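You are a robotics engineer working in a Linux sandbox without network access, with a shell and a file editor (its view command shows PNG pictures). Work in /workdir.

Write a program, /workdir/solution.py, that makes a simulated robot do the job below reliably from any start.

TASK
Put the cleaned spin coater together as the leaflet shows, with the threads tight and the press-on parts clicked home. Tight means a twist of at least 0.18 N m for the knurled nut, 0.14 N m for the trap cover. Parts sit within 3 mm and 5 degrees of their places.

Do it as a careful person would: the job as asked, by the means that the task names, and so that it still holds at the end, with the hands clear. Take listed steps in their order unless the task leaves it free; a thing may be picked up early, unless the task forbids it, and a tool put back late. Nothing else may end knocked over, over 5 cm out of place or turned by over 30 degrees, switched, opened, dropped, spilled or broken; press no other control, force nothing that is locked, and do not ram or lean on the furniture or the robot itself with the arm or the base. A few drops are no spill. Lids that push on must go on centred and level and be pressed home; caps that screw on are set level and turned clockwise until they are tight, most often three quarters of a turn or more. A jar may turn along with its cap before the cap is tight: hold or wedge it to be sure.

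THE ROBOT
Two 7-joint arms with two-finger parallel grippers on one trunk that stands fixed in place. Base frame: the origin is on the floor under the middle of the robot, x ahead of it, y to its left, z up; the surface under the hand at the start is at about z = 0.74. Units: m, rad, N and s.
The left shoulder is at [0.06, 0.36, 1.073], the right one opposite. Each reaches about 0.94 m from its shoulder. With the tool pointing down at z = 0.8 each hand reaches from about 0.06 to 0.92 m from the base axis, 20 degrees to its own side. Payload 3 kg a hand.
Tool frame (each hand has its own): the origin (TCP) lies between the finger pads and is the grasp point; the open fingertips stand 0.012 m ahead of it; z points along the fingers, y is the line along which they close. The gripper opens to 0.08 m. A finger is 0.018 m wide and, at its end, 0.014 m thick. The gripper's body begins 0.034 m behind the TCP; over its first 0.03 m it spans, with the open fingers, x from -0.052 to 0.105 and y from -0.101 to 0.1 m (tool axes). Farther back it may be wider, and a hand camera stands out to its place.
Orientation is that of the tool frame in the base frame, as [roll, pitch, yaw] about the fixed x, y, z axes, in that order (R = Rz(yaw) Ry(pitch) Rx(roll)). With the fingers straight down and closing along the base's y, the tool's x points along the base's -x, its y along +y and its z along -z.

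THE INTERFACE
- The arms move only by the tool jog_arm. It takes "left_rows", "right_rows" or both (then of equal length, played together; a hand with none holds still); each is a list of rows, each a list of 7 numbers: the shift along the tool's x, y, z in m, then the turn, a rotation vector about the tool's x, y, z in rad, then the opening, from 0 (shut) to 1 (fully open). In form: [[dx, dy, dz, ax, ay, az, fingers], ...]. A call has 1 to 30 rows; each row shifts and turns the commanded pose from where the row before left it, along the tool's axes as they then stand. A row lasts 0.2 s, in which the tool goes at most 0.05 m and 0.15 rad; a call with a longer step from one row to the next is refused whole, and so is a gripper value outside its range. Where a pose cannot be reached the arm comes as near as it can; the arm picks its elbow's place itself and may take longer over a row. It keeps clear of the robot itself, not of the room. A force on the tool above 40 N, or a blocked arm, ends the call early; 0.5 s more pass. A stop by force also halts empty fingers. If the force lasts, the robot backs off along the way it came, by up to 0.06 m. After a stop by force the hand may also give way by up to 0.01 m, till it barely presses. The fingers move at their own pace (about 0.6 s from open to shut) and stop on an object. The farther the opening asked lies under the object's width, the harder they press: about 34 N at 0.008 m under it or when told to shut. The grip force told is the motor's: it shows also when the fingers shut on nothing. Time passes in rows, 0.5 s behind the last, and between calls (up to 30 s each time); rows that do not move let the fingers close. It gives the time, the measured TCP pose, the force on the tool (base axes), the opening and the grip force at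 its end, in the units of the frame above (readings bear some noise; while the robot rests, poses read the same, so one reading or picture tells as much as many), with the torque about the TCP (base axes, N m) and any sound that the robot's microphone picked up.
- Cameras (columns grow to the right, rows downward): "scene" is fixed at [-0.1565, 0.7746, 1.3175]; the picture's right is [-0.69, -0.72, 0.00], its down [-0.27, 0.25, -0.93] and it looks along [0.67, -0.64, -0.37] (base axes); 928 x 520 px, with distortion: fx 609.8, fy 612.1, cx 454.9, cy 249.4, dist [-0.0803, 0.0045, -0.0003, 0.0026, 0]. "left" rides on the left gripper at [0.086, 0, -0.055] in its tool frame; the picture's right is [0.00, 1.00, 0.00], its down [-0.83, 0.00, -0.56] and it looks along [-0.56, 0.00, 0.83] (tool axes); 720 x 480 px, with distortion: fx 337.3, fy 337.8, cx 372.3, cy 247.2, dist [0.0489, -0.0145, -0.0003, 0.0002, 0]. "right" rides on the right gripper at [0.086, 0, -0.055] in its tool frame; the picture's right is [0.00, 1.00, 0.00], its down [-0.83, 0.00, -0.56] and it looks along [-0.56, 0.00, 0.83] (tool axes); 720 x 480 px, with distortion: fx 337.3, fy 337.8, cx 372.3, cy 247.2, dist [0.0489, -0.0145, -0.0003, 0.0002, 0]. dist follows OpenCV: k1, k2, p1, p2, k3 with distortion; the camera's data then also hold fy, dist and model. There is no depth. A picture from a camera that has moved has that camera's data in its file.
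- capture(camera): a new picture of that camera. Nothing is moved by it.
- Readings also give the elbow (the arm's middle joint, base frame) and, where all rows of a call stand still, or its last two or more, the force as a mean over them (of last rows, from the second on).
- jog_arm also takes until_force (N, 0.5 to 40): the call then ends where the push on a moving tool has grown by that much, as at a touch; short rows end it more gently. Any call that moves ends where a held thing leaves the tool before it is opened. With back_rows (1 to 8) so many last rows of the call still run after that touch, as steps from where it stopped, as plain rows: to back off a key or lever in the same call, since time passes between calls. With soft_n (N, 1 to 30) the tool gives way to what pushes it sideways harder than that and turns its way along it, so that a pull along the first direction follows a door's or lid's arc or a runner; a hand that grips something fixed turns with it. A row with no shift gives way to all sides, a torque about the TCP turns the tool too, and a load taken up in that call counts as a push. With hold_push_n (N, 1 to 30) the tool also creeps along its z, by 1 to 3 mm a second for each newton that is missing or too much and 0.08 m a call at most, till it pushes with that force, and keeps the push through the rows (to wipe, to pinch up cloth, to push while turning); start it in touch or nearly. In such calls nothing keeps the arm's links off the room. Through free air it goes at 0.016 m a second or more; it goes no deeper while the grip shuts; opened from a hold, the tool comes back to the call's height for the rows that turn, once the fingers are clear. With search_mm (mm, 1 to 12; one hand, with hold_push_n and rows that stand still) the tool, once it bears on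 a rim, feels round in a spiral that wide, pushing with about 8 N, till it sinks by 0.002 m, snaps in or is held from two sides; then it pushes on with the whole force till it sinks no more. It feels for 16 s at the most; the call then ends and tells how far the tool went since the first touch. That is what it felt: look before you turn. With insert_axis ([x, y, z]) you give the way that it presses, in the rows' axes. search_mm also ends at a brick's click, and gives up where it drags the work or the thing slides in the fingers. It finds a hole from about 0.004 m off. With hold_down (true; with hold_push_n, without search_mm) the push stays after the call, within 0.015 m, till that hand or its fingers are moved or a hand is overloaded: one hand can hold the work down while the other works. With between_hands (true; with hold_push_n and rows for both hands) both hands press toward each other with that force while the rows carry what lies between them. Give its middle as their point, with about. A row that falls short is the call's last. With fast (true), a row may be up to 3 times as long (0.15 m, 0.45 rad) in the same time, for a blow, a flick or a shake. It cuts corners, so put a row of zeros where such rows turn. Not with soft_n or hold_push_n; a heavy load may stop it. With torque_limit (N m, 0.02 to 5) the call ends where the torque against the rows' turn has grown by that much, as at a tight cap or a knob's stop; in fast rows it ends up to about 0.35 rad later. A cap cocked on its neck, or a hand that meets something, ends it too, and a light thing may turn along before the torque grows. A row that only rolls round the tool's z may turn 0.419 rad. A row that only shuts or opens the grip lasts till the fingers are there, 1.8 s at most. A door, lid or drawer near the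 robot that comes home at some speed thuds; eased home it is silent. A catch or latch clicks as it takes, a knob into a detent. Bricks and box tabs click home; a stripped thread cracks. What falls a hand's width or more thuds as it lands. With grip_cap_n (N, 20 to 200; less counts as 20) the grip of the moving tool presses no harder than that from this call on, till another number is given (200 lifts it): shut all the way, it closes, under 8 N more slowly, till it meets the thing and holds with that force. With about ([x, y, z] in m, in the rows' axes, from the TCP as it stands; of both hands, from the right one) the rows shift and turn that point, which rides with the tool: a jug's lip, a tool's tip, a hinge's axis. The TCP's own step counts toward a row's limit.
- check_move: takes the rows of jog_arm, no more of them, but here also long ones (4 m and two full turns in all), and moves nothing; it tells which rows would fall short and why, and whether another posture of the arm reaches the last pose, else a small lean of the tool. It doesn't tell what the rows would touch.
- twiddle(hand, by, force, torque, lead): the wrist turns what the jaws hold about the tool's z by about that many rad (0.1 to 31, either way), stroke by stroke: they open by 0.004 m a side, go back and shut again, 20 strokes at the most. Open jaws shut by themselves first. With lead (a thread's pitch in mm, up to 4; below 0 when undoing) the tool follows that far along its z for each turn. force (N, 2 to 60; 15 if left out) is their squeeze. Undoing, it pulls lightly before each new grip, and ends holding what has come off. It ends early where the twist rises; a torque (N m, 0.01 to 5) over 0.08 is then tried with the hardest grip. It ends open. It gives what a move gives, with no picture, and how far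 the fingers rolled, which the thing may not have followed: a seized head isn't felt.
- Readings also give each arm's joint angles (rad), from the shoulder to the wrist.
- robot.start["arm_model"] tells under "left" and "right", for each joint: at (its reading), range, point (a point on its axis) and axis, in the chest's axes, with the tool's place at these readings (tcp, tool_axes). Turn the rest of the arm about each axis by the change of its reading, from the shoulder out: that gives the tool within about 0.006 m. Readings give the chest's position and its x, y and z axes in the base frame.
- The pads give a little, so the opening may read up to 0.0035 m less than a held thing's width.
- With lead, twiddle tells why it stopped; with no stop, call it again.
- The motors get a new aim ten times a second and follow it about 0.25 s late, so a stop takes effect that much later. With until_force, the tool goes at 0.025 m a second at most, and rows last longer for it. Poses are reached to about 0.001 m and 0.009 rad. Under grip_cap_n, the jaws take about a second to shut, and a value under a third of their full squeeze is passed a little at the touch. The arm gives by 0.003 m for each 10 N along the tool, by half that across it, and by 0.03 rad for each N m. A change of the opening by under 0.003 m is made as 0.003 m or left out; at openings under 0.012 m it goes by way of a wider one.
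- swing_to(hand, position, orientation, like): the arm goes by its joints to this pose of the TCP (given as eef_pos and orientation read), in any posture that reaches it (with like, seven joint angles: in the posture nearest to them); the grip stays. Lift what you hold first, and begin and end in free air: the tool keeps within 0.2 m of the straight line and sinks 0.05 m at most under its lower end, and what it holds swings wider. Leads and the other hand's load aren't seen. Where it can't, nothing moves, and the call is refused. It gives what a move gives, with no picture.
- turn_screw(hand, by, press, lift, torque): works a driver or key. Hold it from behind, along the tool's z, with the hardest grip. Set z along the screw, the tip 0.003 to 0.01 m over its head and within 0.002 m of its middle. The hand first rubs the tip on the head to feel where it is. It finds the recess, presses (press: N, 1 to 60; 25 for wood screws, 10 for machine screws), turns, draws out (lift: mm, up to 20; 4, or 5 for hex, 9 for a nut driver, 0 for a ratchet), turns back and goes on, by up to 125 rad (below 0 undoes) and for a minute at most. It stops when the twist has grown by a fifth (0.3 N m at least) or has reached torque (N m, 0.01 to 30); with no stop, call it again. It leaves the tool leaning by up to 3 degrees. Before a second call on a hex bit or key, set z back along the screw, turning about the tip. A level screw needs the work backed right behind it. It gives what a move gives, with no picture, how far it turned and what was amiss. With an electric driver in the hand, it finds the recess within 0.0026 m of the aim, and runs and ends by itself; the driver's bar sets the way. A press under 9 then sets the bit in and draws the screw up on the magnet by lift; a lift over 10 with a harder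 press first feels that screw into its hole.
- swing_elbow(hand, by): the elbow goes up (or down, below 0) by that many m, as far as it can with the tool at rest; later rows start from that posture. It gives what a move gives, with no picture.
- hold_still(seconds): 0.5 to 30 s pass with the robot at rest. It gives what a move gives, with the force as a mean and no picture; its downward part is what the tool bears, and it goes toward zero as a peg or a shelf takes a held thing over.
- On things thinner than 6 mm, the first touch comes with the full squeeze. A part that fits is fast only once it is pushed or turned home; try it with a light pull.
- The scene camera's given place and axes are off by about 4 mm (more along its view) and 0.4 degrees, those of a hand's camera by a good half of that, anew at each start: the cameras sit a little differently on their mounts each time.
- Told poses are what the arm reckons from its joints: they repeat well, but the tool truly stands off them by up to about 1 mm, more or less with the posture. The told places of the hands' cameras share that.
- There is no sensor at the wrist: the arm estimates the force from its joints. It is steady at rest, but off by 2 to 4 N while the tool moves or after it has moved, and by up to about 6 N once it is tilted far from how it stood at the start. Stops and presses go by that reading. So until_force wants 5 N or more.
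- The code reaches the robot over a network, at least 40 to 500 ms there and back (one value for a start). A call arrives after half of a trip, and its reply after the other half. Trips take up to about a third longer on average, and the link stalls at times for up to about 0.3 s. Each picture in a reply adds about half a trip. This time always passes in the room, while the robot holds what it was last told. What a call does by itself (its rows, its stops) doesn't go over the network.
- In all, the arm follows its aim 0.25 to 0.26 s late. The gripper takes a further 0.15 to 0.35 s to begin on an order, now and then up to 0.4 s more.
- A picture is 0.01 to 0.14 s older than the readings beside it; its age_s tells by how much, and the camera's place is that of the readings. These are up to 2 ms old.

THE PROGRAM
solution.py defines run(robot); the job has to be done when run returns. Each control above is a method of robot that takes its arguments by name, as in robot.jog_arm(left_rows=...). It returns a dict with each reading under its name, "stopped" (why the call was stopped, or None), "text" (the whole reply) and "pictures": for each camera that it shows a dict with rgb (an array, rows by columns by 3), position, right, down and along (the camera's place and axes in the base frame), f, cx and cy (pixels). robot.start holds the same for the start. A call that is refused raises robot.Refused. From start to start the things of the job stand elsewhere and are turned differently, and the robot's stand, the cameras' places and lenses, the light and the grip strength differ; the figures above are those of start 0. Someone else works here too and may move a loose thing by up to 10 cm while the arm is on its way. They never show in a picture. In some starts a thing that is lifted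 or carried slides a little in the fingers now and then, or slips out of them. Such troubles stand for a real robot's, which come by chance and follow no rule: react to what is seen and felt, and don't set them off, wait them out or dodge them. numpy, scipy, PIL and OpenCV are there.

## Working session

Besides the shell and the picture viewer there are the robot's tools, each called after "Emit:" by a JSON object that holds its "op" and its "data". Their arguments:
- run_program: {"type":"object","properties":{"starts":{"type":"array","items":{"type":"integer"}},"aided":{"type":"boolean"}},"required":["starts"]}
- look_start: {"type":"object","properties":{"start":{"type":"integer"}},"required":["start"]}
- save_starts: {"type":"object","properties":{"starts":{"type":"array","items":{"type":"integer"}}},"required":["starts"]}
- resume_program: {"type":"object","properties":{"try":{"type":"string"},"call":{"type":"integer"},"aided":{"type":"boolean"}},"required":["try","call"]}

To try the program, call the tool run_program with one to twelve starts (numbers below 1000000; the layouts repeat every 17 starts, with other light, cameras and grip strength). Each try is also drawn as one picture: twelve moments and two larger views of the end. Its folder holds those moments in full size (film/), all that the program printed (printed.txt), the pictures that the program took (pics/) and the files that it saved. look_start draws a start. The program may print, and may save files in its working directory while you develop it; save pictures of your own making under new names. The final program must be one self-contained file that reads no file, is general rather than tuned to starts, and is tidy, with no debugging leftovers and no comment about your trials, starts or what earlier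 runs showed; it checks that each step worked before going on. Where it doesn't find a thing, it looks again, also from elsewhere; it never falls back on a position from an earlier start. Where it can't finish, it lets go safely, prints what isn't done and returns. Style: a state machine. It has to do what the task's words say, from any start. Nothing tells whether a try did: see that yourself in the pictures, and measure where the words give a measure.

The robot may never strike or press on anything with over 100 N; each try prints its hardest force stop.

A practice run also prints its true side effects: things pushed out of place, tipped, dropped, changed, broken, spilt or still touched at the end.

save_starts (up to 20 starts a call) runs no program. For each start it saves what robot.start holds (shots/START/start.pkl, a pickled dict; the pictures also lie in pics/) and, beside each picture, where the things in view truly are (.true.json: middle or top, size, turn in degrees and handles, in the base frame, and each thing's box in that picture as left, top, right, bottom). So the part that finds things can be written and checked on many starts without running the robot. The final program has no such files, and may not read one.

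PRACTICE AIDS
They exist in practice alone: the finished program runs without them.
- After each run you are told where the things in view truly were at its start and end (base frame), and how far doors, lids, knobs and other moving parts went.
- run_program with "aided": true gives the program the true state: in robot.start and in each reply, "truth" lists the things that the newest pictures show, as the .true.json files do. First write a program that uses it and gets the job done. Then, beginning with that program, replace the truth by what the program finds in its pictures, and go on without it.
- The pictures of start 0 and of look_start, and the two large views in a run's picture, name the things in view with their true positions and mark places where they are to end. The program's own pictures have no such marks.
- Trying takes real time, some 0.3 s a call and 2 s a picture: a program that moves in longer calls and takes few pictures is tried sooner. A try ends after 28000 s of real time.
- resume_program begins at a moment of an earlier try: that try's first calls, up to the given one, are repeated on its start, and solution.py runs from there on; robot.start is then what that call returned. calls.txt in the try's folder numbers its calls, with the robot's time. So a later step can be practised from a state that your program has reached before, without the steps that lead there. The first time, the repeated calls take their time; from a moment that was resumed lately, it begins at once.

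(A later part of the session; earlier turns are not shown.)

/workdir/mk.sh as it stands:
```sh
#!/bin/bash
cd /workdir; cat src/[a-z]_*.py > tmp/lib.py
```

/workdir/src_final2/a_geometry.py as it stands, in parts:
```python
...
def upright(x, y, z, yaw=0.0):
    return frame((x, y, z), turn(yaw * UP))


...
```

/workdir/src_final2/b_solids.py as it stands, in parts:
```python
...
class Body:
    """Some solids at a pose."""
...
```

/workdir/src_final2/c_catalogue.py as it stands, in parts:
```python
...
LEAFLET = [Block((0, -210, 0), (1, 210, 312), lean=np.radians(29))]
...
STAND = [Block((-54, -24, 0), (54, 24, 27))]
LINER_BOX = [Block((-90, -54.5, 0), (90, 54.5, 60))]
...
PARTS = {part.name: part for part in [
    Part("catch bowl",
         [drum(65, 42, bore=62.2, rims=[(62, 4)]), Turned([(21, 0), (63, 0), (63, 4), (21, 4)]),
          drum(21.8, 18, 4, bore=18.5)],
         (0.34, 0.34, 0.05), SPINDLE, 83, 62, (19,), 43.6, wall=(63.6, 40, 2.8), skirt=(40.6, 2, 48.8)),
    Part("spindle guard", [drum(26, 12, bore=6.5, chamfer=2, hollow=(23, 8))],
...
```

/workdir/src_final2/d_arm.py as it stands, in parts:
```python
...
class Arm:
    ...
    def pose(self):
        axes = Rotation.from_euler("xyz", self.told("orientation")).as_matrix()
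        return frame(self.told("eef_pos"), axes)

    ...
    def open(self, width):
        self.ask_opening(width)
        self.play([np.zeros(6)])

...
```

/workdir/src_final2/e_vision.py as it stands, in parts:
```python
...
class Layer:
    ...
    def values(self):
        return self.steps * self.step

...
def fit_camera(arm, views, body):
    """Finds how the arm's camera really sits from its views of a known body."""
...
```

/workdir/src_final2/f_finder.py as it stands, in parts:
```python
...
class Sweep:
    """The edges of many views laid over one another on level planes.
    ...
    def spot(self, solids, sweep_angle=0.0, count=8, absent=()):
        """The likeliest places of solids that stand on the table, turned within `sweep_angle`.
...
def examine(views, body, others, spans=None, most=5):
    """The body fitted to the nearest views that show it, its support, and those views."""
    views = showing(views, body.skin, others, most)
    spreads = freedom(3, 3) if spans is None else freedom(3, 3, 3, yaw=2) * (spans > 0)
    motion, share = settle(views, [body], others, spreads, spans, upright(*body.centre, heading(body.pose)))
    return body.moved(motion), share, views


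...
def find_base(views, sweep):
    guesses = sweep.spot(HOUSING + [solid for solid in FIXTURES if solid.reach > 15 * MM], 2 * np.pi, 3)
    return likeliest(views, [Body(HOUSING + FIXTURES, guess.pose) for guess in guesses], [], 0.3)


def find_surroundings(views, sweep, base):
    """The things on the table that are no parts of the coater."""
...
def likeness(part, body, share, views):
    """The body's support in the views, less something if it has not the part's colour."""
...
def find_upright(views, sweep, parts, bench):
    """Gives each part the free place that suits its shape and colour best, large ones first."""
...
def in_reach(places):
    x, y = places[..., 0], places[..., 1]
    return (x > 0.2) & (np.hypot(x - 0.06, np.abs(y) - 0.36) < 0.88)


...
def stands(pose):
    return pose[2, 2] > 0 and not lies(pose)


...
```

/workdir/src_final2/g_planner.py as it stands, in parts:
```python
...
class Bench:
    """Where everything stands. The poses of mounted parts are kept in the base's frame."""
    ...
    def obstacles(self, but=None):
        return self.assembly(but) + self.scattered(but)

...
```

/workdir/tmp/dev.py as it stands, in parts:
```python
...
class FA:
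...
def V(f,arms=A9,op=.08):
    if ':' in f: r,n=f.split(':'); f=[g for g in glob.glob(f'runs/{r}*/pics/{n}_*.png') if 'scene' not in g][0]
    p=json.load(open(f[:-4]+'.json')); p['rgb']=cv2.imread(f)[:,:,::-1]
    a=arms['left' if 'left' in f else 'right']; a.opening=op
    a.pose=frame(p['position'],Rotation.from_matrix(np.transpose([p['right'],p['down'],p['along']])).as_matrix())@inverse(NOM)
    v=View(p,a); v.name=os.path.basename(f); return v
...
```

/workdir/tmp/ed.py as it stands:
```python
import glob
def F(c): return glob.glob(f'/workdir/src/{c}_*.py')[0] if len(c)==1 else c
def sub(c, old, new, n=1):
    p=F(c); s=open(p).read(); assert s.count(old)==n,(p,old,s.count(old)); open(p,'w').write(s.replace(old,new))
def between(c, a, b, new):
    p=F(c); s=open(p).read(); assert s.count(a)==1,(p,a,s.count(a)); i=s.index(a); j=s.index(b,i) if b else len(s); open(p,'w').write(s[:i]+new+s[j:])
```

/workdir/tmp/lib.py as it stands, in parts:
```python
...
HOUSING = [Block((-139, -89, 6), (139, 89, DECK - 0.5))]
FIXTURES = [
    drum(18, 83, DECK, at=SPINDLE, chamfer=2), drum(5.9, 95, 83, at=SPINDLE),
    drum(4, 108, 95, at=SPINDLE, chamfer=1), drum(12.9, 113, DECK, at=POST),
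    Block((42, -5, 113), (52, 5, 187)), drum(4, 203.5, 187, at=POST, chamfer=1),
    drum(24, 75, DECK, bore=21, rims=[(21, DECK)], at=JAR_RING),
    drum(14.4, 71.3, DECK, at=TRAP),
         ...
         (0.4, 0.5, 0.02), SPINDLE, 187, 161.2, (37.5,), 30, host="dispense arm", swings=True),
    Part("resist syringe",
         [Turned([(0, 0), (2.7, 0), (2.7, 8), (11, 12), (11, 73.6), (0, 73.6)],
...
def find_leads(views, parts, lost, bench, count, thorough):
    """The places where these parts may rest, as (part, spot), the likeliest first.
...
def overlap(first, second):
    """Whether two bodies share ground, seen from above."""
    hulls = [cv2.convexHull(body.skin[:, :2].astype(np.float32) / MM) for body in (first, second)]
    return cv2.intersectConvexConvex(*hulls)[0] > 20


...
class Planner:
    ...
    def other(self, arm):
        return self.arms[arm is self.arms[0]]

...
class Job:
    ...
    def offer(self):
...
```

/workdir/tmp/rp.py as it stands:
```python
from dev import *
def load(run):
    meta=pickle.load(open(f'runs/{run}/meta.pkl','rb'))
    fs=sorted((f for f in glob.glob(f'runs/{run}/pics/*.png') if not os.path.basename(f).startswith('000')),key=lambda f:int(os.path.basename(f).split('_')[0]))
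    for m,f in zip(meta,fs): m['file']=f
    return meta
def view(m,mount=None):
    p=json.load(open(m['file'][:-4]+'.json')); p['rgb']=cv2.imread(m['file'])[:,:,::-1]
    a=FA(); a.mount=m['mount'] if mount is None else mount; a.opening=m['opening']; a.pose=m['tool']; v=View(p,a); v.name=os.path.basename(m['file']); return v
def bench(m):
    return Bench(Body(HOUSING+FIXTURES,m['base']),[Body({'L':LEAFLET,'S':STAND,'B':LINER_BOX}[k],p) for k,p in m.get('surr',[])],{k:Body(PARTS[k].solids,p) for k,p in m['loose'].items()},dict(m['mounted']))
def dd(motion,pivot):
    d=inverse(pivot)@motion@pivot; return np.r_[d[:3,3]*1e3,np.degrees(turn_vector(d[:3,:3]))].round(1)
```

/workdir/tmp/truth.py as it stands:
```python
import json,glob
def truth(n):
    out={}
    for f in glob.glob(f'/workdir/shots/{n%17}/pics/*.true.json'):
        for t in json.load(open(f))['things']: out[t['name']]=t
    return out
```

View /workdir/runs/041_start166/film.png

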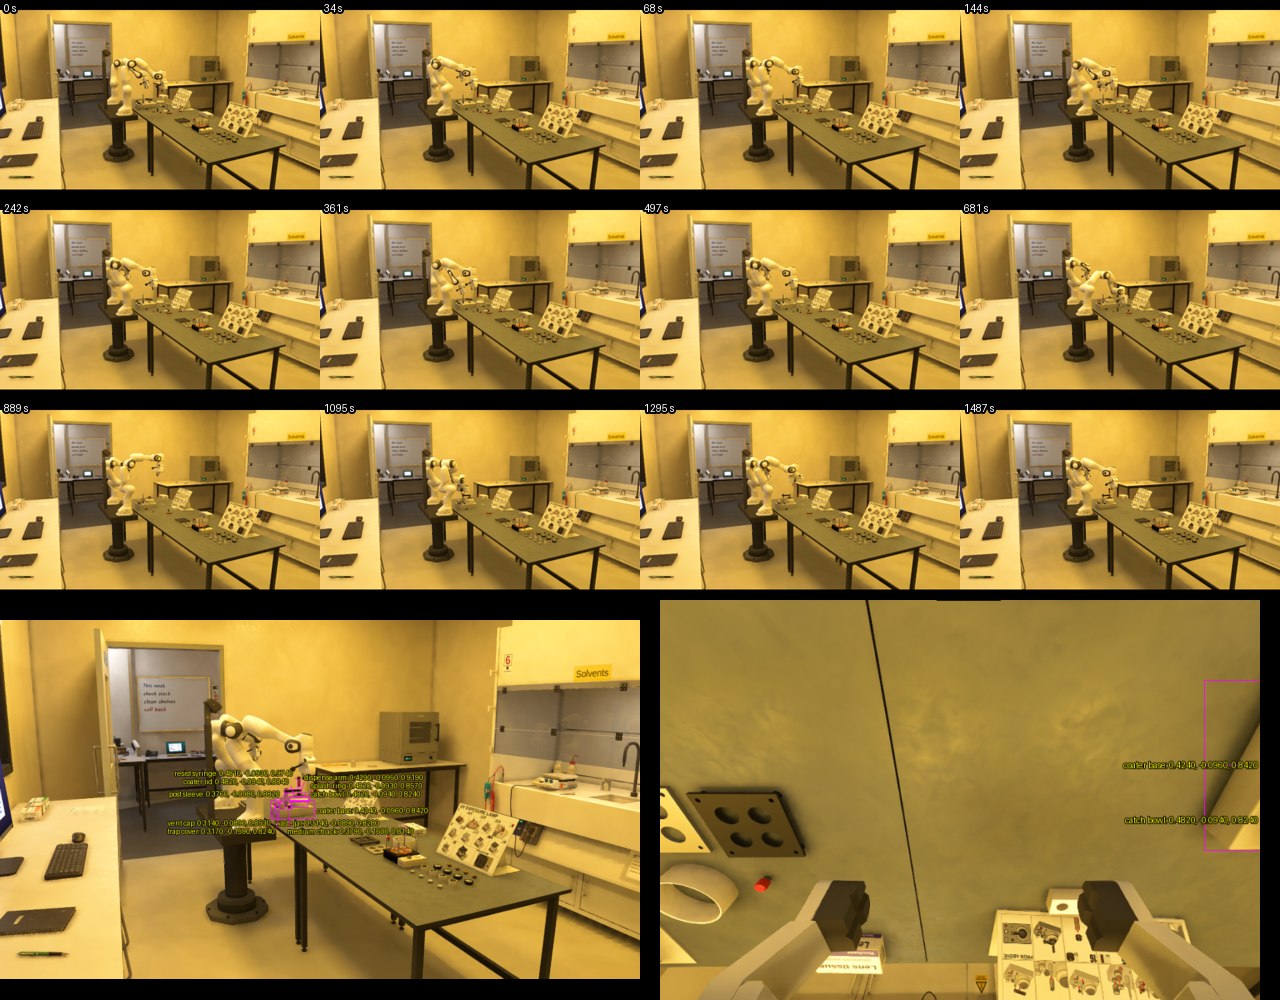

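View /workdir/runs/041_start167/film.png

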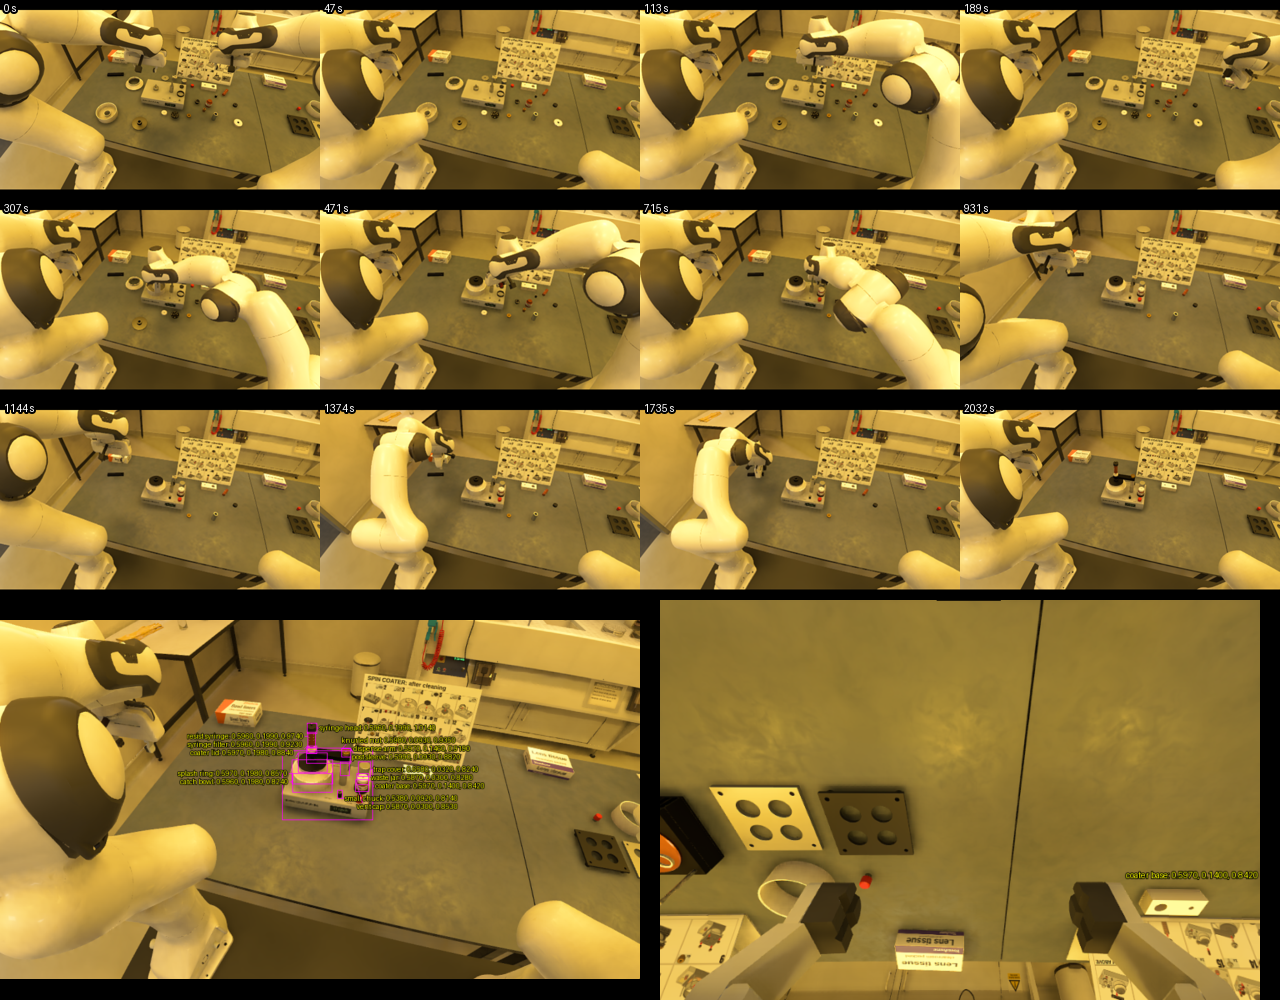

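```bash
cd /workdir; ls runs/041_start167/pics/*.png | wc -l; ls runs/041_start167/film; sed -n '700,706p' runs/041_start167/calls.txt | cut -c1-250; for r in runs/041*; do echo $r $(grep -c -i "snap" $r/calls.txt) $(grep -c -i "crack" $r/calls.txt) $(grep -c -i "thud" $r/calls.txt); done
```

```text
267
00_0s.png
01_47s.png
02_113s.png
03_189s.png
04_307s.png
05_471s.png
06_715s.png
07_931s.png
08_1144s.png
09_1374s.png
10_1735s.png
11_2032s.png
700 1067.7 s jog_arm
701 1067.8 s capture
702 1070.1 s swing_to
703 1071.1 s jog_arm
704 1071.2 s capture
705 1078.3 s jog_arm
706 1080.5 s jog_arm
runs/041_start160 0 0 0
runs/041_start161 0 0 0
runs/041_start166 0 0 0
runs/041_start167 0 0 0
runs/041_start169 0 0 0
runs/041_start172 0 0 0
```

```bash
cd /workdir; cat tmp/dev.py | head -40; grep -n "^def find_upright" -A48 src/f_finder.py; grep -n "def moving" -A32 src/g_planner.py; grep -n "def grasps" -A40 src/g_planner.py; python3 - <<'E'
import glob,os,cv2,numpy as np
def fs(r): return sorted(glob.glob(f'runs/{r}/pics/*.png'),key=lambda f:int(os.path.basename(f).split('_')[0]))
a=fs('041_start166'); b=fs('041_start167')
cv2.imwrite('tmp/o.png',np.vstack([np.hstack([cv2.imread(f) for f in x[-2:]]) for x in (a,b)]))
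print(' '.join(os.path.basename(f)[:-4].replace('_left','L').replace('_right','R') for f in b))
E
```

```text
from lib import *
import lib,json,glob,os,time,pickle
from truth import truth
np.set_printoptions(suppress=True,precision=2,linewidth=170)
T=.74
_ax=np.array([[0,1,0],[-.827,0,-.562],[-.562,0,.827]]).T
NOM=frame((.086,0,-.055),Rotation.from_matrix(_ax).as_matrix())
class FA:
    def __init__(s,x=np.zeros(6)): s.mount=frame(x[:3],turn(x[3:])); s.opening=.08
A9={"left":FA(np.array([-.16,-.3,-3.35,.8,1.2,-4.6])/1000),"right":FA(np.array([-0.76,2.07,-2.22,-3.33,2.04,-0.17])/1000)}
def V(f,arms=A9,op=.08):
    if ':' in f: r,n=f.split(':'); f=[g for g in glob.glob(f'runs/{r}*/pics/{n}_*.png') if 'scene' not in g][0]
    p=json.load(open(f[:-4]+'.json')); p['rgb']=cv2.imread(f)[:,:,::-1]
    a=arms['left' if 'left' in f else 'right']; a.opening=op
    a.pose=frame(p['position'],Rotation.from_matrix(np.transpose([p['right'],p['down'],p['along']])).as_matrix())@inverse(NOM)
    v=View(p,a); v.name=os.path.basename(f); return v
def crop(v,pts,size=300,text='',pad=8,mask=False):
    m=(pts.min(0)+pts.max(0))/2; hw=(pts.max(0)-pts.min(0)).max()/2+pad; S=size/2/hw
    M=np.array([[-S,0,size/2+S*m[0]],[0,-S,size/2+S*m[1]]])
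    im=cv2.warpAffine(v.image.values,M,(size,size),flags=cv2.INTER_CUBIC); im=((im/np.percentile(im,99)).clip(0,1)**.6*255).astype('u1')[:,:,::-1].copy()
    for u in pts: 
        x,y=np.round(M@np.r_[u,1]).astype(int); im[max(y-1,0):max(y+1,0),max(x-1,0):max(x+1,0)]=(255,0,0) if im[min(max(y,0),size-1),min(max(x,0),size-1)].sum()>200 else (255,255,0)
    cv2.putText(im,text,(2,12),0,.45,(0,0,255),1); return im
def sheet(ims,cols,out='tmp/a.png'):
    while len(ims)%cols: ims.append(ims[0]*0)
    cv2.imwrite(out,np.vstack([np.hstack(ims[i:i+cols]) for i in range(0,len(ims),cols)]))
def lying(x,y,yaw): return upright(x,y,T+.011,yaw)@frame(rotation=turn((0,-np.pi/2,0)))@frame((0,0,-.037))
def rimfit(vb,r,h,at=(0,0),reach=1.5,free='rh'):
    """vb: list of (view, body, others). refit one rim (mm)."""
    p=np.array([r,h,*at],float); idx=['rhxy'.index(c) for c in free]
    for it in range(4):
        A=[];b=[];w=[];n=0
        for v,body,oth in vb:
            S=Sight.__new__(Sight); S.view=v
            P0,Tn=circle(r*MM,np.array([*at,h])*MM); sh=v.shows(carry(body.pose,P0),[body,*oth])
            if sh.sum()<4: continue
            rad=np.cross(Tn,UP)[sh]; S.tangents=Tn[sh]; mk=lambda q:(rad*q[0]+np.array([q[2],q[3],q[1]]))*MM
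            S.points=mk(p); d=np.linalg.norm(carry(body.pose,S.points[0])-v.eye); f,nn,ww=S.matches(body.pose,max(1.2,round(reach*(1 if it<2 else .6)*MM*337/d*4)/4))
            m=((S.trace(body.pose)[0]-f)*nn).sum(1); J=[]
            for i in idx:
166:def find_upright(views, sweep, parts, bench):
167-    """Gives each part the free place that suits its shape and colour best, large ones first."""
168-    offers, others = [], bench.obstacles()
169-    for part in parts:
170-        guesses = sweep.spot(part.solids, 2 * np.pi, 4) if part.offsets else sweep.spot(part.solids, count=12)
171-        if part.offsets:
172-            guesses += [body.moved(about(frame(body.centre), freedom(yaw=180))) for body in guesses]
173-        for guess in (body for body in guesses if in_reach(body.centre)):
174-            body, share, seen = examine(views, guess, others, ROUGHLY if part.offsets else None)
175-            if share > 0.3 and (merit := likeness(part, body, share, seen)) > 0.3:
176-                offers.append((merit + 0.25 * np.log(part.radius), part.name, body))
177-    found = {}
178-    for _, name, body in sorted(offers, key=lambda offer: -offer[0]):
179-        if name not in found and not any(overlap(body, other) for other in [bench.base, *found.values()]):
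180-            raised = any(overlap(body, other) for other in others if other.solids is STAND)
181-            found[name] = examine(views, body, others, freedom(5, 5, 12))[0] if raised else body
182-    return found
183-
184-
185-def likelier(views, bodies, others):
186-    """Of some fitted guesses the one that explains most edges and supposes fewest that do not show."""
187-    sights = [sights_of(views, [body], others) for body in bodies]
188-    shares = np.array([support(its) for its in sights])
189-    counts = np.array([sum(len(sight.points) for sight in its) for its in sights])
190-    best = np.argmax(counts * (shares - 0.7 * shares.max()))
191-    return bodies[best], shares[best]
192-
193-
194-def end_for_end(part, body):
195-    middle = frame(carry(body.pose, part.height / 2 * UP), squared(body)[:3, :3])
196-    return body.moved(about(middle, freedom(pitch=180)))
197-
198-
199-def find_resting(views, part, spot, others, span):
200-    """The part as it most likely rests within `span` mm of a spot, on any of its sides; and its likeness."""
201-    views, fitted = showing(views, circle(12 * MM, spot + 10 * MM * UP)[0], others, 4), []
202-    for stance in part.stances:
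203-        turning = bool(part.offsets) or lies(stance)
204-        spans, guesses = freedom(span, span, yaw=10 * turning), []
205-        for yaw in np.radians(np.arange(0, 360, 20 if turning else 360)):
206-            body = Body(part.solids, upright(*spot, yaw) @ stance)
207-            if sights := sights_of(views, [body], others):
208-                motions = motion_grid(sights, frame(spot), spans)
209-                scores = evidence(sights, motions)
210-                guesses.append((scores.max(), body.moved(motions[scores.argmax()])))
211-        for _, guess in sorted(guesses, key=lambda guess: -guess[0])[:3]:
212-            motion, share = settle(views, [guess], others, freedom(3, 3, 0.5, yaw=4 * turning))
213-            body = guess.moved(motion)
214-            fitted.append((evidence(sights_of(views, [body], others), np.eye(4)[None]), body, share))
393:    def moving(self, part, active):
394-        """The part's next move on its way home: a direct one, unless a detour leaves more room."""
395-        direct = self.fetching(part, active)
396-        detour = None if roomy(direct, TIGHT) else self.relay(part, active)
397-        return detour if roomy(detour, TIGHT) else direct or detour
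398-
399-    def setting_down(self, arm, part, hold, width):
400-        """A target on the table for the part in hand: upright, or else as it lay."""
401-        return next((target for pose in (np.eye(4), squared(self.bench.loose[part.name]))
402-                     for target in self.free_spots(part, pose) if self.placing(arm, part, hold, width, target)), None)
403-
404-    def clearing(self, part, active):
405-        """A neighbour that hems the part in, and a transfer that takes it out of the way."""
406-        loose = self.bench.loose
407-        gaps = {name: clearance(body.skin, [loose[part.name]], 0.12) for name, body in loose.items()}
408-        for name in sorted(gaps.keys() - {part.name}, key=gaps.get)[:3]:
409-            without = self.supposing(loose={key: body for key, body in loose.items() if key != name})
410-            if gaps[name] < 0.12 and without.can_move(part, TIGHT):
411-                for target in self.free_spots(PARTS[name], loose[name].pose):
412-                    if plan := self.transfer(PARTS[name], target, active):
413-                        return PARTS[name], plan
414-        return None
415-
416-    # ---- Handing a toppled part over, so that the other hand has it by its top
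417-
418-    def handing(self, part):
419-        """A grasp of a toppled part from which the other hand can take it."""
420-        body, homes = self.bench.loose[part.name], {}
421-        for room in () if stands(body.pose) else (COMFORTABLE, SCANT):
422-            for _, tools, hold, width in self.grasps(part, body):
423-                for arm in self.arms if next(self.takeovers(part, hold, width), None) else ():
424-                    pick = self.picking(arm, part, tools, width)
425-                    if pick and pick.room > room and self.meeting(arm, part, hold, width, homes):
278:    def grasps(part, body, strict=False, rough=False):
279-        """For each way to hold the body: its cost, the tool poses that take it so, the hold, the width."""
280-        pose, floor = squared(body), TABLE + DECK * MM * (body.ground[2] > TABLE + 0.05)
281-        if stands(pose) or part.wide:
282-            holds, spins = upright_holds(part) + skirt_holds(part) * (not strict), spins_of(part)
283-        else:
284-            holds, spins = toppled_holds(part, pose, floor, strict), SPINS[:1] if lies(pose) else SPINS
285-            holds += rough_holds(part, pose) if rough and lies(pose) else []
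286-        for cost, tool, width in sorted(holds, key=lambda hold: hold[0]):
287-            turned = [pose @ spin for spin in spins if (pose @ spin @ tool)[2, 2] < -0.3]
288-            lows = [carry(each @ tool, finger_points(width + SLACK))[:, 2].min() for each in turned]
289-            if not turned:
290-                continue
291-            sunk = max(floor + SCANT - max(lows), 0)
292-            tool = back(tool, sunk / -(turned[0] @ tool)[2, 2])
293-            tools = [each @ tool for each, low in zip(turned, lows)
294-                     if low + sunk > floor and carry(each @ tool, PALM)[:, 2].min() > floor + TIGHT]
295-            if tools and clearance(drawn_out(tools[0], width + SLACK), [body]) > SCANT:
296-                yield cost, tools, inverse(tool), width
297-
298-    def picking(self, arm, part, tools, width):
299-        """The best of some tool poses to take the part with.
300-
301-        The way's poses: at the grasp, lifted, and standing off.
302-        """
303-        bodies, hand = self.around(arm, part.name), hand_points(width + SLACK)
304-
305-        def room_of(way):
306-            return hand_room(hand, way[0], [back(way[0], 0.02), back(way[0], 0.04), *way[1:]], bodies)
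307-
308-        ways = [(tool, shifted(tool, 0.06 * UP), back(tool, STANDOFF)) for tool in tools]
309-        return best_way(arm, ways, room_of, bodies)
310-
311-    def placing(self, arm, part, hold, width, target):
312-        """The best way to bring the part, which lies at `hold` in the tool, to the target.
313-
314-        The way's poses: home, over the target, drawn back from home, and with the target in view.
315-        """
316-        bodies, hand = self.around(arm, part.name), hand_points(width + RELEASE)
317-        load = Body(part.solids, hold).skin
318-
000_scene 000L 000R 015L 019L 022L 026L 029L 033L 037L 041L 045L 053R 057R 060R 064R 067R 071R 075R 079R 083R 089R 093R 096R 100R 103R 115L 119L 122L 126L 129L 141R 144R 148R 151R 154R 164L 168L 170L 177L 187L 197R 200R 202R 210R 221R 225R 228R 230R 237R 252R 265L 268L 270L 276L 283L 286L 289L 291L 297L 304L 315R 318R 320R 325R 333R 337R 340R 342R 348R 360R 365R 368R 370R 376R 386R 391R 394R 396R 401R 409R 413R 416R 418R 423R 436R 441R 444R 446R 452R 459R 464R 535R 538R 540R 546R 556R 568L 571L 573L 579L 586L 597R 600R 604R 607R 610R 614R 617R 621R 624R 632L 635L 638L 641L 645L 649L 652L 656L 659L 670R 673R 678R 681R 692L 696L 699L 702L 705L 710L 713L 716L 719L 722L 728L 731L 734L 737L 740L 745L 748L 751L 754L 757L 768R 771R 774R 777R 780R 783R 786R 790R 794R 801L 804L 807L 810L 813L 816L 820L 824L 828L 833L 836L 839L 842L 845L 856R 859R 862R 865R 868R 871R 874R 878R 881R 888L 891L 894L 897L 900L 904L 907L 911L 914L 919L 922L 925L 928L 931L 942R 945R 948R 951R 954R 958R 961R 965R 968R 976L 979L 982L 985L 988L 992L 995L 1000L 1003L 1011R 1014R 1017R 1020R 1023R 1034L 1037L 1040L 1043L 1046L 1049L 1052L 1056L 1060L 1067R 1070R 1073R 1076R 1079R 1082R 1085R 1089R 1093R 1098R 1101R 1104R 1107R 1110R 1113R 1116R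 1118R 1124R 1132R 1143L 1146L 1149L 1154L 1161L 1165L 1168L 1170L 1175L 1182L 1186L 1253L 1256L 1258L 1264L 1274L 1283R 1286R 1288R 1294R 1306R 1312R 1315R 1317R 1322R 1336R
```

View /workdir/tmp/o.png

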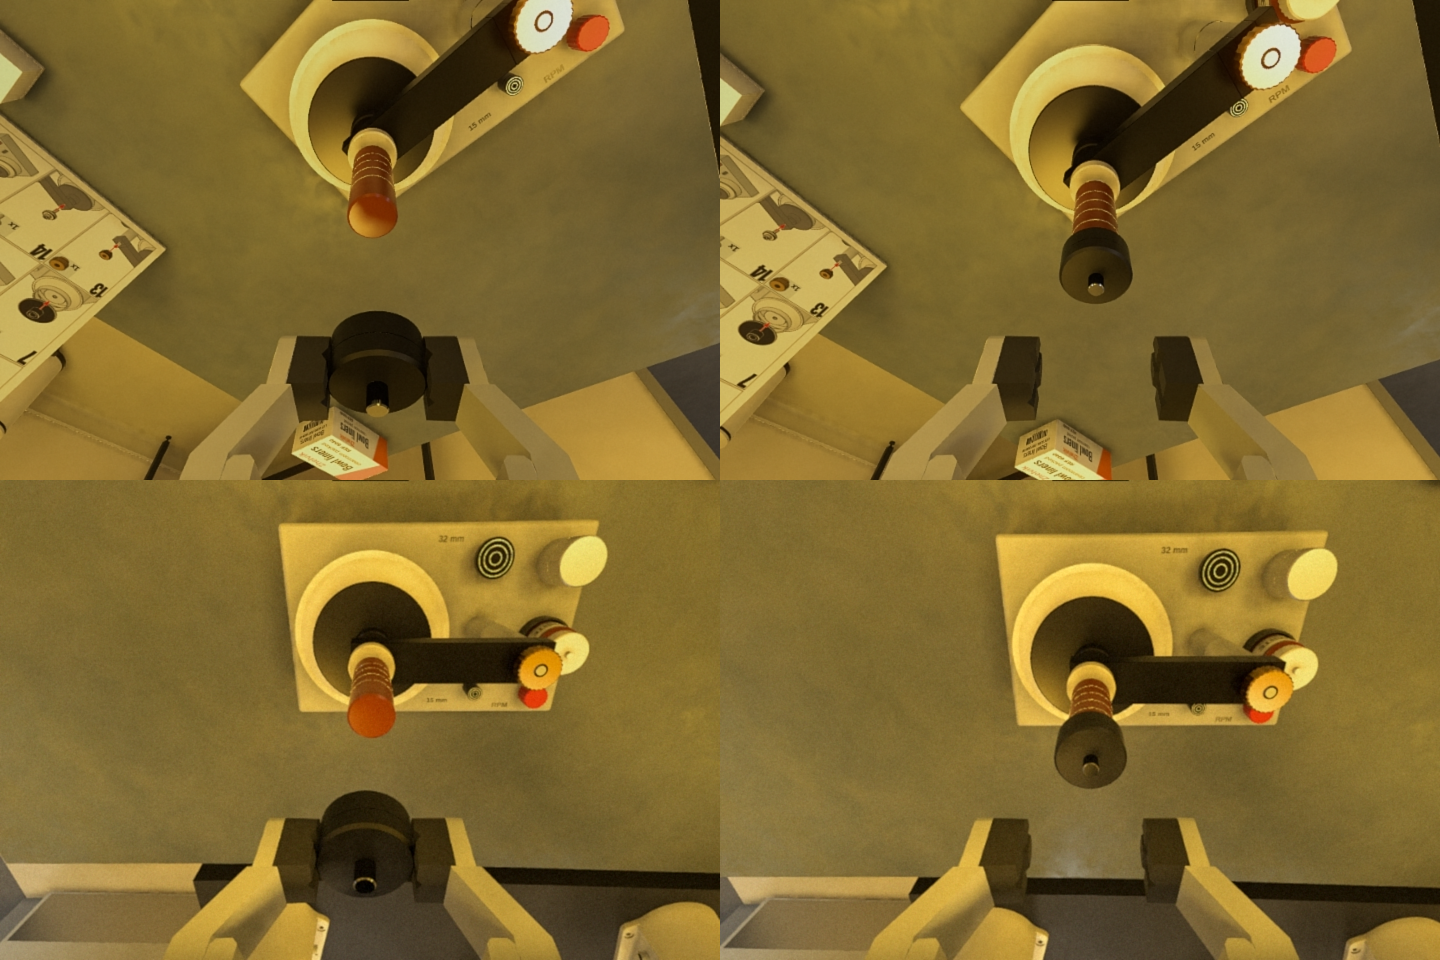

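```bash
cd /workdir; cat > tmp/s13.py <<'E'
from dev import *
run='runs/041_start167/pics/'
fs={int(os.path.basename(f).split('_')[0]):f for f in glob.glob(run+'*.png')}
arms={'left':FA(),'right':FA()}
rng=lambda a,b:[V(fs[k],arms) for k in sorted(fs) if a<=k<=b]
views=rng(15,83); base=find_base(views,Sweep(views))
far={h:[v for v in views if v.arm is arms[h]] for h in arms}
for h in arms: base,_=fit_camera(arms[h],far[h],base)
base,_=fit_camera(arms['right'],far['right']+rng(89,103),base); base,_=fit_camera(arms['left'],far['left']+rng(115,129),base)
sw=Sweep(views); b=Bench(); b.base=base; b.surroundings=find_surroundings(views,sw,base)
print([({id(LEAFLET):'L',id(STAND):'S',id(LINER_BOX):'B'}[id(x.solids)],x.pose[:3,3]) for x in b.surroundings])
f=find_upright(views,sw,[p for p in PARTS.values() if stands(p.stances[0])],b)
for n,x in f.items(): print(n,x.pose[:3,3]*1e3)
p=PARTS['post sleeve']
for g in sw.spot(p.solids,count=12)+[Body(p.solids,upright(.488,-.198,.74,0))]:
    x,s,seen=examine(views,g,b.obstacles(),None); print(x.pose[:3,3]*1e3,'%.2f %.2f'%(s,likeness(p,x,s,seen)),in_reach(g.centre))
pickle.dump((base.pose,{h:a.mount for h,a in arms.items()},{n:x.pose for n,x in f.items()},[({id(LEAFLET):'L',id(STAND):'S',id(LINER_BOX):'B'}[id(x.solids)],x.pose) for x in b.surroundings]),open('tmp/s13.pkl','wb'))
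for k in (141,670,692,710,728,745,833,919,1011,1098,1113):
    print(k,V(fs[k],arms).tool[:3,3])
E
time python3 tmp/s13.py; grep -n "^def find_leads" -A62 src/f_finder.py; grep -n "^def likeness" -B22 -A22 src/f_finder.py; grep -n "^def in_reach" -A4 src/*.py
```

```text
[('L', array([ 0.83, -0.12,  0.74])), ('S', array([ 0.76, -0.16,  0.74])), ('B', array([0.95, 0.63, 0.74]))]
dispense arm [745.76 522.81 740.  ]
catch bowl [361.49 459.22 740.  ]
splash ring [665.64 385.35 740.  ]
fragment adapter [786.33 173.08 740.  ]
spindle guard [ 492.   -347.44  740.  ]
large chuck [451.95  40.16 740.  ]
lid [347.17 238.03 740.  ]
trap cover [755.68  23.34 740.  ]
vent cap [458.49 110.17 740.  ]
waste jar [ 593.25 -163.47  740.  ]
speed knob [747.87 -42.98 740.  ]
syringe head [ 632.96 -343.99  740.  ]
post sleeve [912.38 549.71 740.  ]
syringe filter [787.26  94.94 740.  ]
medium chuck [595.37 -87.96 740.  ]
knurled nut [471.08 -44.99 740.  ]
bronze element [ 537.88 -136.37  740.  ]
small chuck [ 682.62 -215.12  740.  ]
[ 488.13 -197.02  740.  ] 0.66 0.66 True
[ 533.77 -898.68  740.  ] 0.24 0.24 True
[ 586.5  -162.98  740.  ] 0.25 -0.15 True
[958.75 592.5  740.  ] 0.00 0.00 False
[ 586.25 -898.76  740.  ] 0.18 0.17 True
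[ 683.14 -214.82  740.  ] 0.09 0.09 True
[912.38 549.71 740.  ] 0.66 0.66 True
[360.4  466.88 740.  ] 0.23 0.17 True
[601.25  93.75 740.  ] 0.00 0.00 True
[957.5  631.25 740.  ] 0.00 0.00 False
[596.25  27.5  740.  ] 0.00 0.00 True
[956.25 643.75 740.  ] 0.00 0.00 False
[ 488.12 -197.02  740.  ] 0.66 0.66 True
141 [ 0.73 -0.28  0.84]
670 [0.49 0.22 0.9 ]
692 [0.52 0.2  0.94]
710 [0.75 0.57 0.84]
728 [0.74 0.6  0.84]
745 [0.65 0.77 0.84]
833 [0.76 0.51 0.84]
919 [0.76 0.51 0.84]
1011 [ 0.75 -0.57  0.84]
1098 [ 0.49 -0.2   0.84]
1113 [ 0.51 -0.19  0.86]
258:def find_leads(views, parts, lost, bench, count, thorough):
259-    """The places where these parts may rest, as (part, spot), the likeliest first.
260-
261-    `lost` tells for some of them where they were last. These may also have fallen on the base's deck.
262-    """
263-    leads, others = [], bench.obstacles()
264-    leaflets = [body for body in others if body.solids is LEAFLET]
265-    table = Sweep(views, others) if parts else None
266-    for part in parts:
267-        last, offers = lost.get(part.name), []
268-        if last is None:
269-            spots = table.strays(0, in_reach, part.size, [body.ground for body in others], count)
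270-        else:
271-            deck = Sweep(views, [Body(FIXTURES, bench.base.pose), *others[1:]])
272-            spots = [last, *table.strays(0, in_reach, part.size, [last], count),
273-                     *deck.strays(DECK * MM, bench.over_deck, part.size, [last], count // 3)]
274-        if part.wide:
275-            spots += [body.ground for body in table.spot(part.solids, 2 * np.pi * bool(part.offsets), 2)]
276-        for spot in spots:
277-            body, merit = find_fallen(views, part, spot, others, 6 + part.size / MM / 8, thorough and last is not None)
278-            if merit > 0.15 and not any(overlap(body, leaflet) for leaflet in leaflets):
279-                offers.append((merit, part, body.ground if part.wide else np.r_[body.ground[:2], spot[2]]))
280-        leads += sorted(offers, key=lambda lead: -lead[0])[:5]
281-    return [lead[1:] for lead in sorted(leads, key=lambda lead: -lead[0])]
282-
283-
284-def in_reach(places):
285-    x, y = places[..., 0], places[..., 1]
286-    return (x > 0.2) & (np.hypot(x - 0.06, np.abs(y) - 0.36) < 0.88)
287-
288-
289-def lies(pose):
290-    """Whether a part at this pose is neither upright nor upside down."""
291-    return abs(pose[2, 2]) < 0.97
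292-
293-
294-def stands(pose):
295-    return pose[2, 2] > 0 and not lies(pose)
296-
297-
298-def squared(body):
299-    """The body's pose; if it is a turned one and lies on its side, rolled till its y is level."""
300-    along = body.pose[:3, 2]
301-    across = unit(np.cross(along, UP))
302-    if isinstance(body.solids[0], Block) or not lies(body.pose):
303-        return body.pose
304-    return frame(body.pose[:3, 3], np.transpose([np.cross(across, along), across, along]))
305-
306-
307-def overlap(first, second):
308-    """Whether two bodies share ground, seen from above."""
309-    hulls = [cv2.convexHull(body.skin[:, :2].astype(np.float32) / MM) for body in (first, second)]
310-    return cv2.intersectConvexConvex(*hulls)[0] > 20
135-    """Of some guesses the one that the views bear out best, if that is well enough."""
136-    examined = [examine(views, body, others, spans, most) for body in bodies
137-                if not any(overlap(body, other) for other in others)]
138-    body, share, _ = max(examined, key=lambda found: found[1], default=(None, 0, []))
139-    return body if share > least else None
140-
141-
142-def find_base(views, sweep):
143-    guesses = sweep.spot(HOUSING + [solid for solid in FIXTURES if solid.reach > 15 * MM], 2 * np.pi, 3)
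144-    return likeliest(views, [Body(HOUSING + FIXTURES, guess.pose) for guess in guesses], [], 0.3)
145-
146-
147-def find_surroundings(views, sweep, base):
148-    """The things on the table that are no parts of the coater."""
149-    sheets = [Body(LEAFLET, edge.pose @ upright(0, 0, 0, yaw)) for yaw in (0, np.pi)
150-              for edge in sweep.spot(LEAFLET_FOOT, np.pi, 3, BESIDE_LEAFLET)]
151-    found = [likeliest(views, sheets, [base], 0.55, freedom(5, 45, yaw=1), 12),
152-             likeliest(views, sweep.spot(STAND, np.pi, 4), [base], 0.5),
153-             likeliest(views, sweep.spot(LINER_BOX, np.pi), [base], 0.5)]
154-    return [body for body in found if body is not None]
155-
156-
157:def likeness(part, body, share, views):
158-    """The body's support in the views, less something if it has not the part's colour."""
159-    if not views:
160-        return 0.0
161-    light, red = np.median([view.tint(body) for view in views], axis=0)
162-    off = np.array([light - np.clip(light, *part.tint[:2]), red - part.tint[2]]) / (0.45, 0.2)
163-    return share - min(0.1 * off @ off, 0.4)
164-
165-
166-def find_upright(views, sweep, parts, bench):
167-    """Gives each part the free place that suits its shape and colour best, large ones first."""
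168-    offers, others = [], bench.obstacles()
169-    for part in parts:
170-        guesses = sweep.spot(part.solids, 2 * np.pi, 4) if part.offsets else sweep.spot(part.solids, count=12)
171-        if part.offsets:
172-            guesses += [body.moved(about(frame(body.centre), freedom(yaw=180))) for body in guesses]
173-        for guess in (body for body in guesses if in_reach(body.centre)):
174-            body, share, seen = examine(views, guess, others, ROUGHLY if part.offsets else None)
175-            if share > 0.3 and (merit := likeness(part, body, share, seen)) > 0.3:
176-                offers.append((merit + 0.25 * np.log(part.radius), part.name, body))
177-    found = {}
178-    for _, name, body in sorted(offers, key=lambda offer: -offer[0]):
179-        if name not in found and not any(overlap(body, other) for other in [bench.base, *found.values()]):
src/f_finder.py:284:def in_reach(places):
src/f_finder.py-285-    x, y = places[..., 0], places[..., 1]
src/f_finder.py-286-    return (x > 0.2) & (np.hypot(x - 0.06, np.abs(y) - 0.36) < 0.88)
src/f_finder.py-287-
src/f_finder.py-288-
real	0m57.462s
user	1m7.142s
sys	0m1.726s
```

```bash
cd /workdir/tmp; cat > e4.py <<'E'
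from ed import *
sub('f','''    found = {}
    for _, name, body in sorted(offers, key=lambda offer: -offer[0]):
        if name not in found and not any(overlap(body, other) for other in [bench.base, *found.values()]):
''','''    found, taken = {}, [bench.base, *(other for other in others if other.solids is LINER_BOX)]
    for _, name, body in sorted(offers, key=lambda offer: -offer[0]):
        if name not in found and not any(overlap(body, other) for other in [*taken, *found.values()]):
''')
sub('f','''        if part.wide:
            spots += [body.ground for body in table.spot(part.solids, 2 * np.pi * bool(part.offsets), 2)]
''','''        if stands(part.stances[0]):
            spots += [body.ground for body in table.spot(part.solids, 2 * np.pi * bool(part.offsets), 2)
                      if part.wide or in_reach(body.centre)]
''')
E
python3 e4.py; cd ..; ./mk.sh; cat > tmp/s14.py <<'E'
from dev import *
run='runs/041_start167/pics/'
fs={int(os.path.basename(f).split('_')[0]):f for f in glob.glob(run+'*.png')}
arms={'left':FA(),'right':FA()}
bp,mo,lo,su=pickle.load(open('tmp/s13.pkl','rb'))
for h in arms: arms[h].mount=mo[h]
rng=lambda a,b:[V(fs[k],arms) for k in sorted(fs) if a<=k<=b]
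names=list(PARTS); i=names.index('post sleeve'); p=PARTS['post sleeve']
b=Bench(Body(HOUSING+FIXTURES,bp),[Body({'L':LEAFLET,'S':STAND,'B':LINER_BOX}[k],q) for k,q in su],{n:Body(PARTS[n].solids,lo[n]) for n in names[i+1:] if n in lo},{n:PARTS[n].home for n in names[:i]})
print('overlap with box',overlap(Body(p.solids,lo[p.name]),b.surroundings[2]))
views=rng(597,659); t=time.time()
print([(q.name,s*1e3) for q,s in find_leads(views,[p,PARTS['resist syringe']],{p.name:lo[p.name][:3,3]},b,10,False)],time.time()-t)
E
cat > tmp/s15.py <<'E'
from rp import *
for run in sorted(glob.glob('runs/03[02]*')):
    M=pickle.load(open(run+'/meta.pkl','rb')); m=next(m for m in M if m['state']=='approach'); b=bench(m)
    print(run,[(x.pose[:2,3],[n for n,y in b.loose.items() if overlap(x,y)]) for x in b.surroundings if x.solids is LINER_BOX])
E
python3 tmp/s14.py & python3 tmp/s15.py; wait; awk 'length>120' tmp/lib.py
```

```text
runs/030_start104 [(array([0.95, 0.63]), [])]
runs/030_start107 [(array([0.95, 0.63]), [])]
runs/030_start108 [(array([1.05, 0.68]), [])]
runs/030_start109 [(array([0.95, 0.53]), [])]
runs/030_start113 [(array([0.95, 0.63]), [])]
runs/030_start115 [(array([0.95, 0.43]), [])]
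runs/030_start117 [(array([0.95, 0.53]), [])]
runs/030_start118 [(array([0.95, 0.53]), [])]
runs/032_start136 [(array([1.  , 0.48]), [])]
runs/032_start139 [(array([ 0.3 , -0.58]), [])]
runs/032_start140 [(array([0.95, 0.58]), [])]
runs/032_start142 [(array([1.05, 0.68]), [])]
runs/032_start145 [(array([0.95, 0.63]), [])]
runs/032_start146 [(array([0.95, 0.58]), [])]
runs/032_start148 [(array([0.95, 0.63]), [])]
runs/032_start151 [(array([0.95, 0.53]), [])]
overlap with box True
[('post sleeve', array([ 488.23, -197.01,  740.  ])), ('post sleeve', array([515.11, 249.95, 803.  ])), ('resist syringe', array([ 732.94, -282.3 ,  740.  ])), ('post sleeve', array([ 606.94, -887.33,  740.  ])), ('post sleeve', array([516.76, 197.99, 803.  ])), ('post sleeve', array([887.55, 611.96, 740.  ]))] 75.19303226470947
```

```bash
cd /workdir; cp tmp/lib.py solution.py; python3 -c "import solution"; rm -rf src_final3; cp -r src src_final3; md5sum solution.py; grep -n "open(\|pickle\|truth\|TODO\|start [0-9]" solution.py | grep -v "\.open(\|def open"
```

```text
3342bd6f45869b5c82cdc799ccb3549f  solution.py
```

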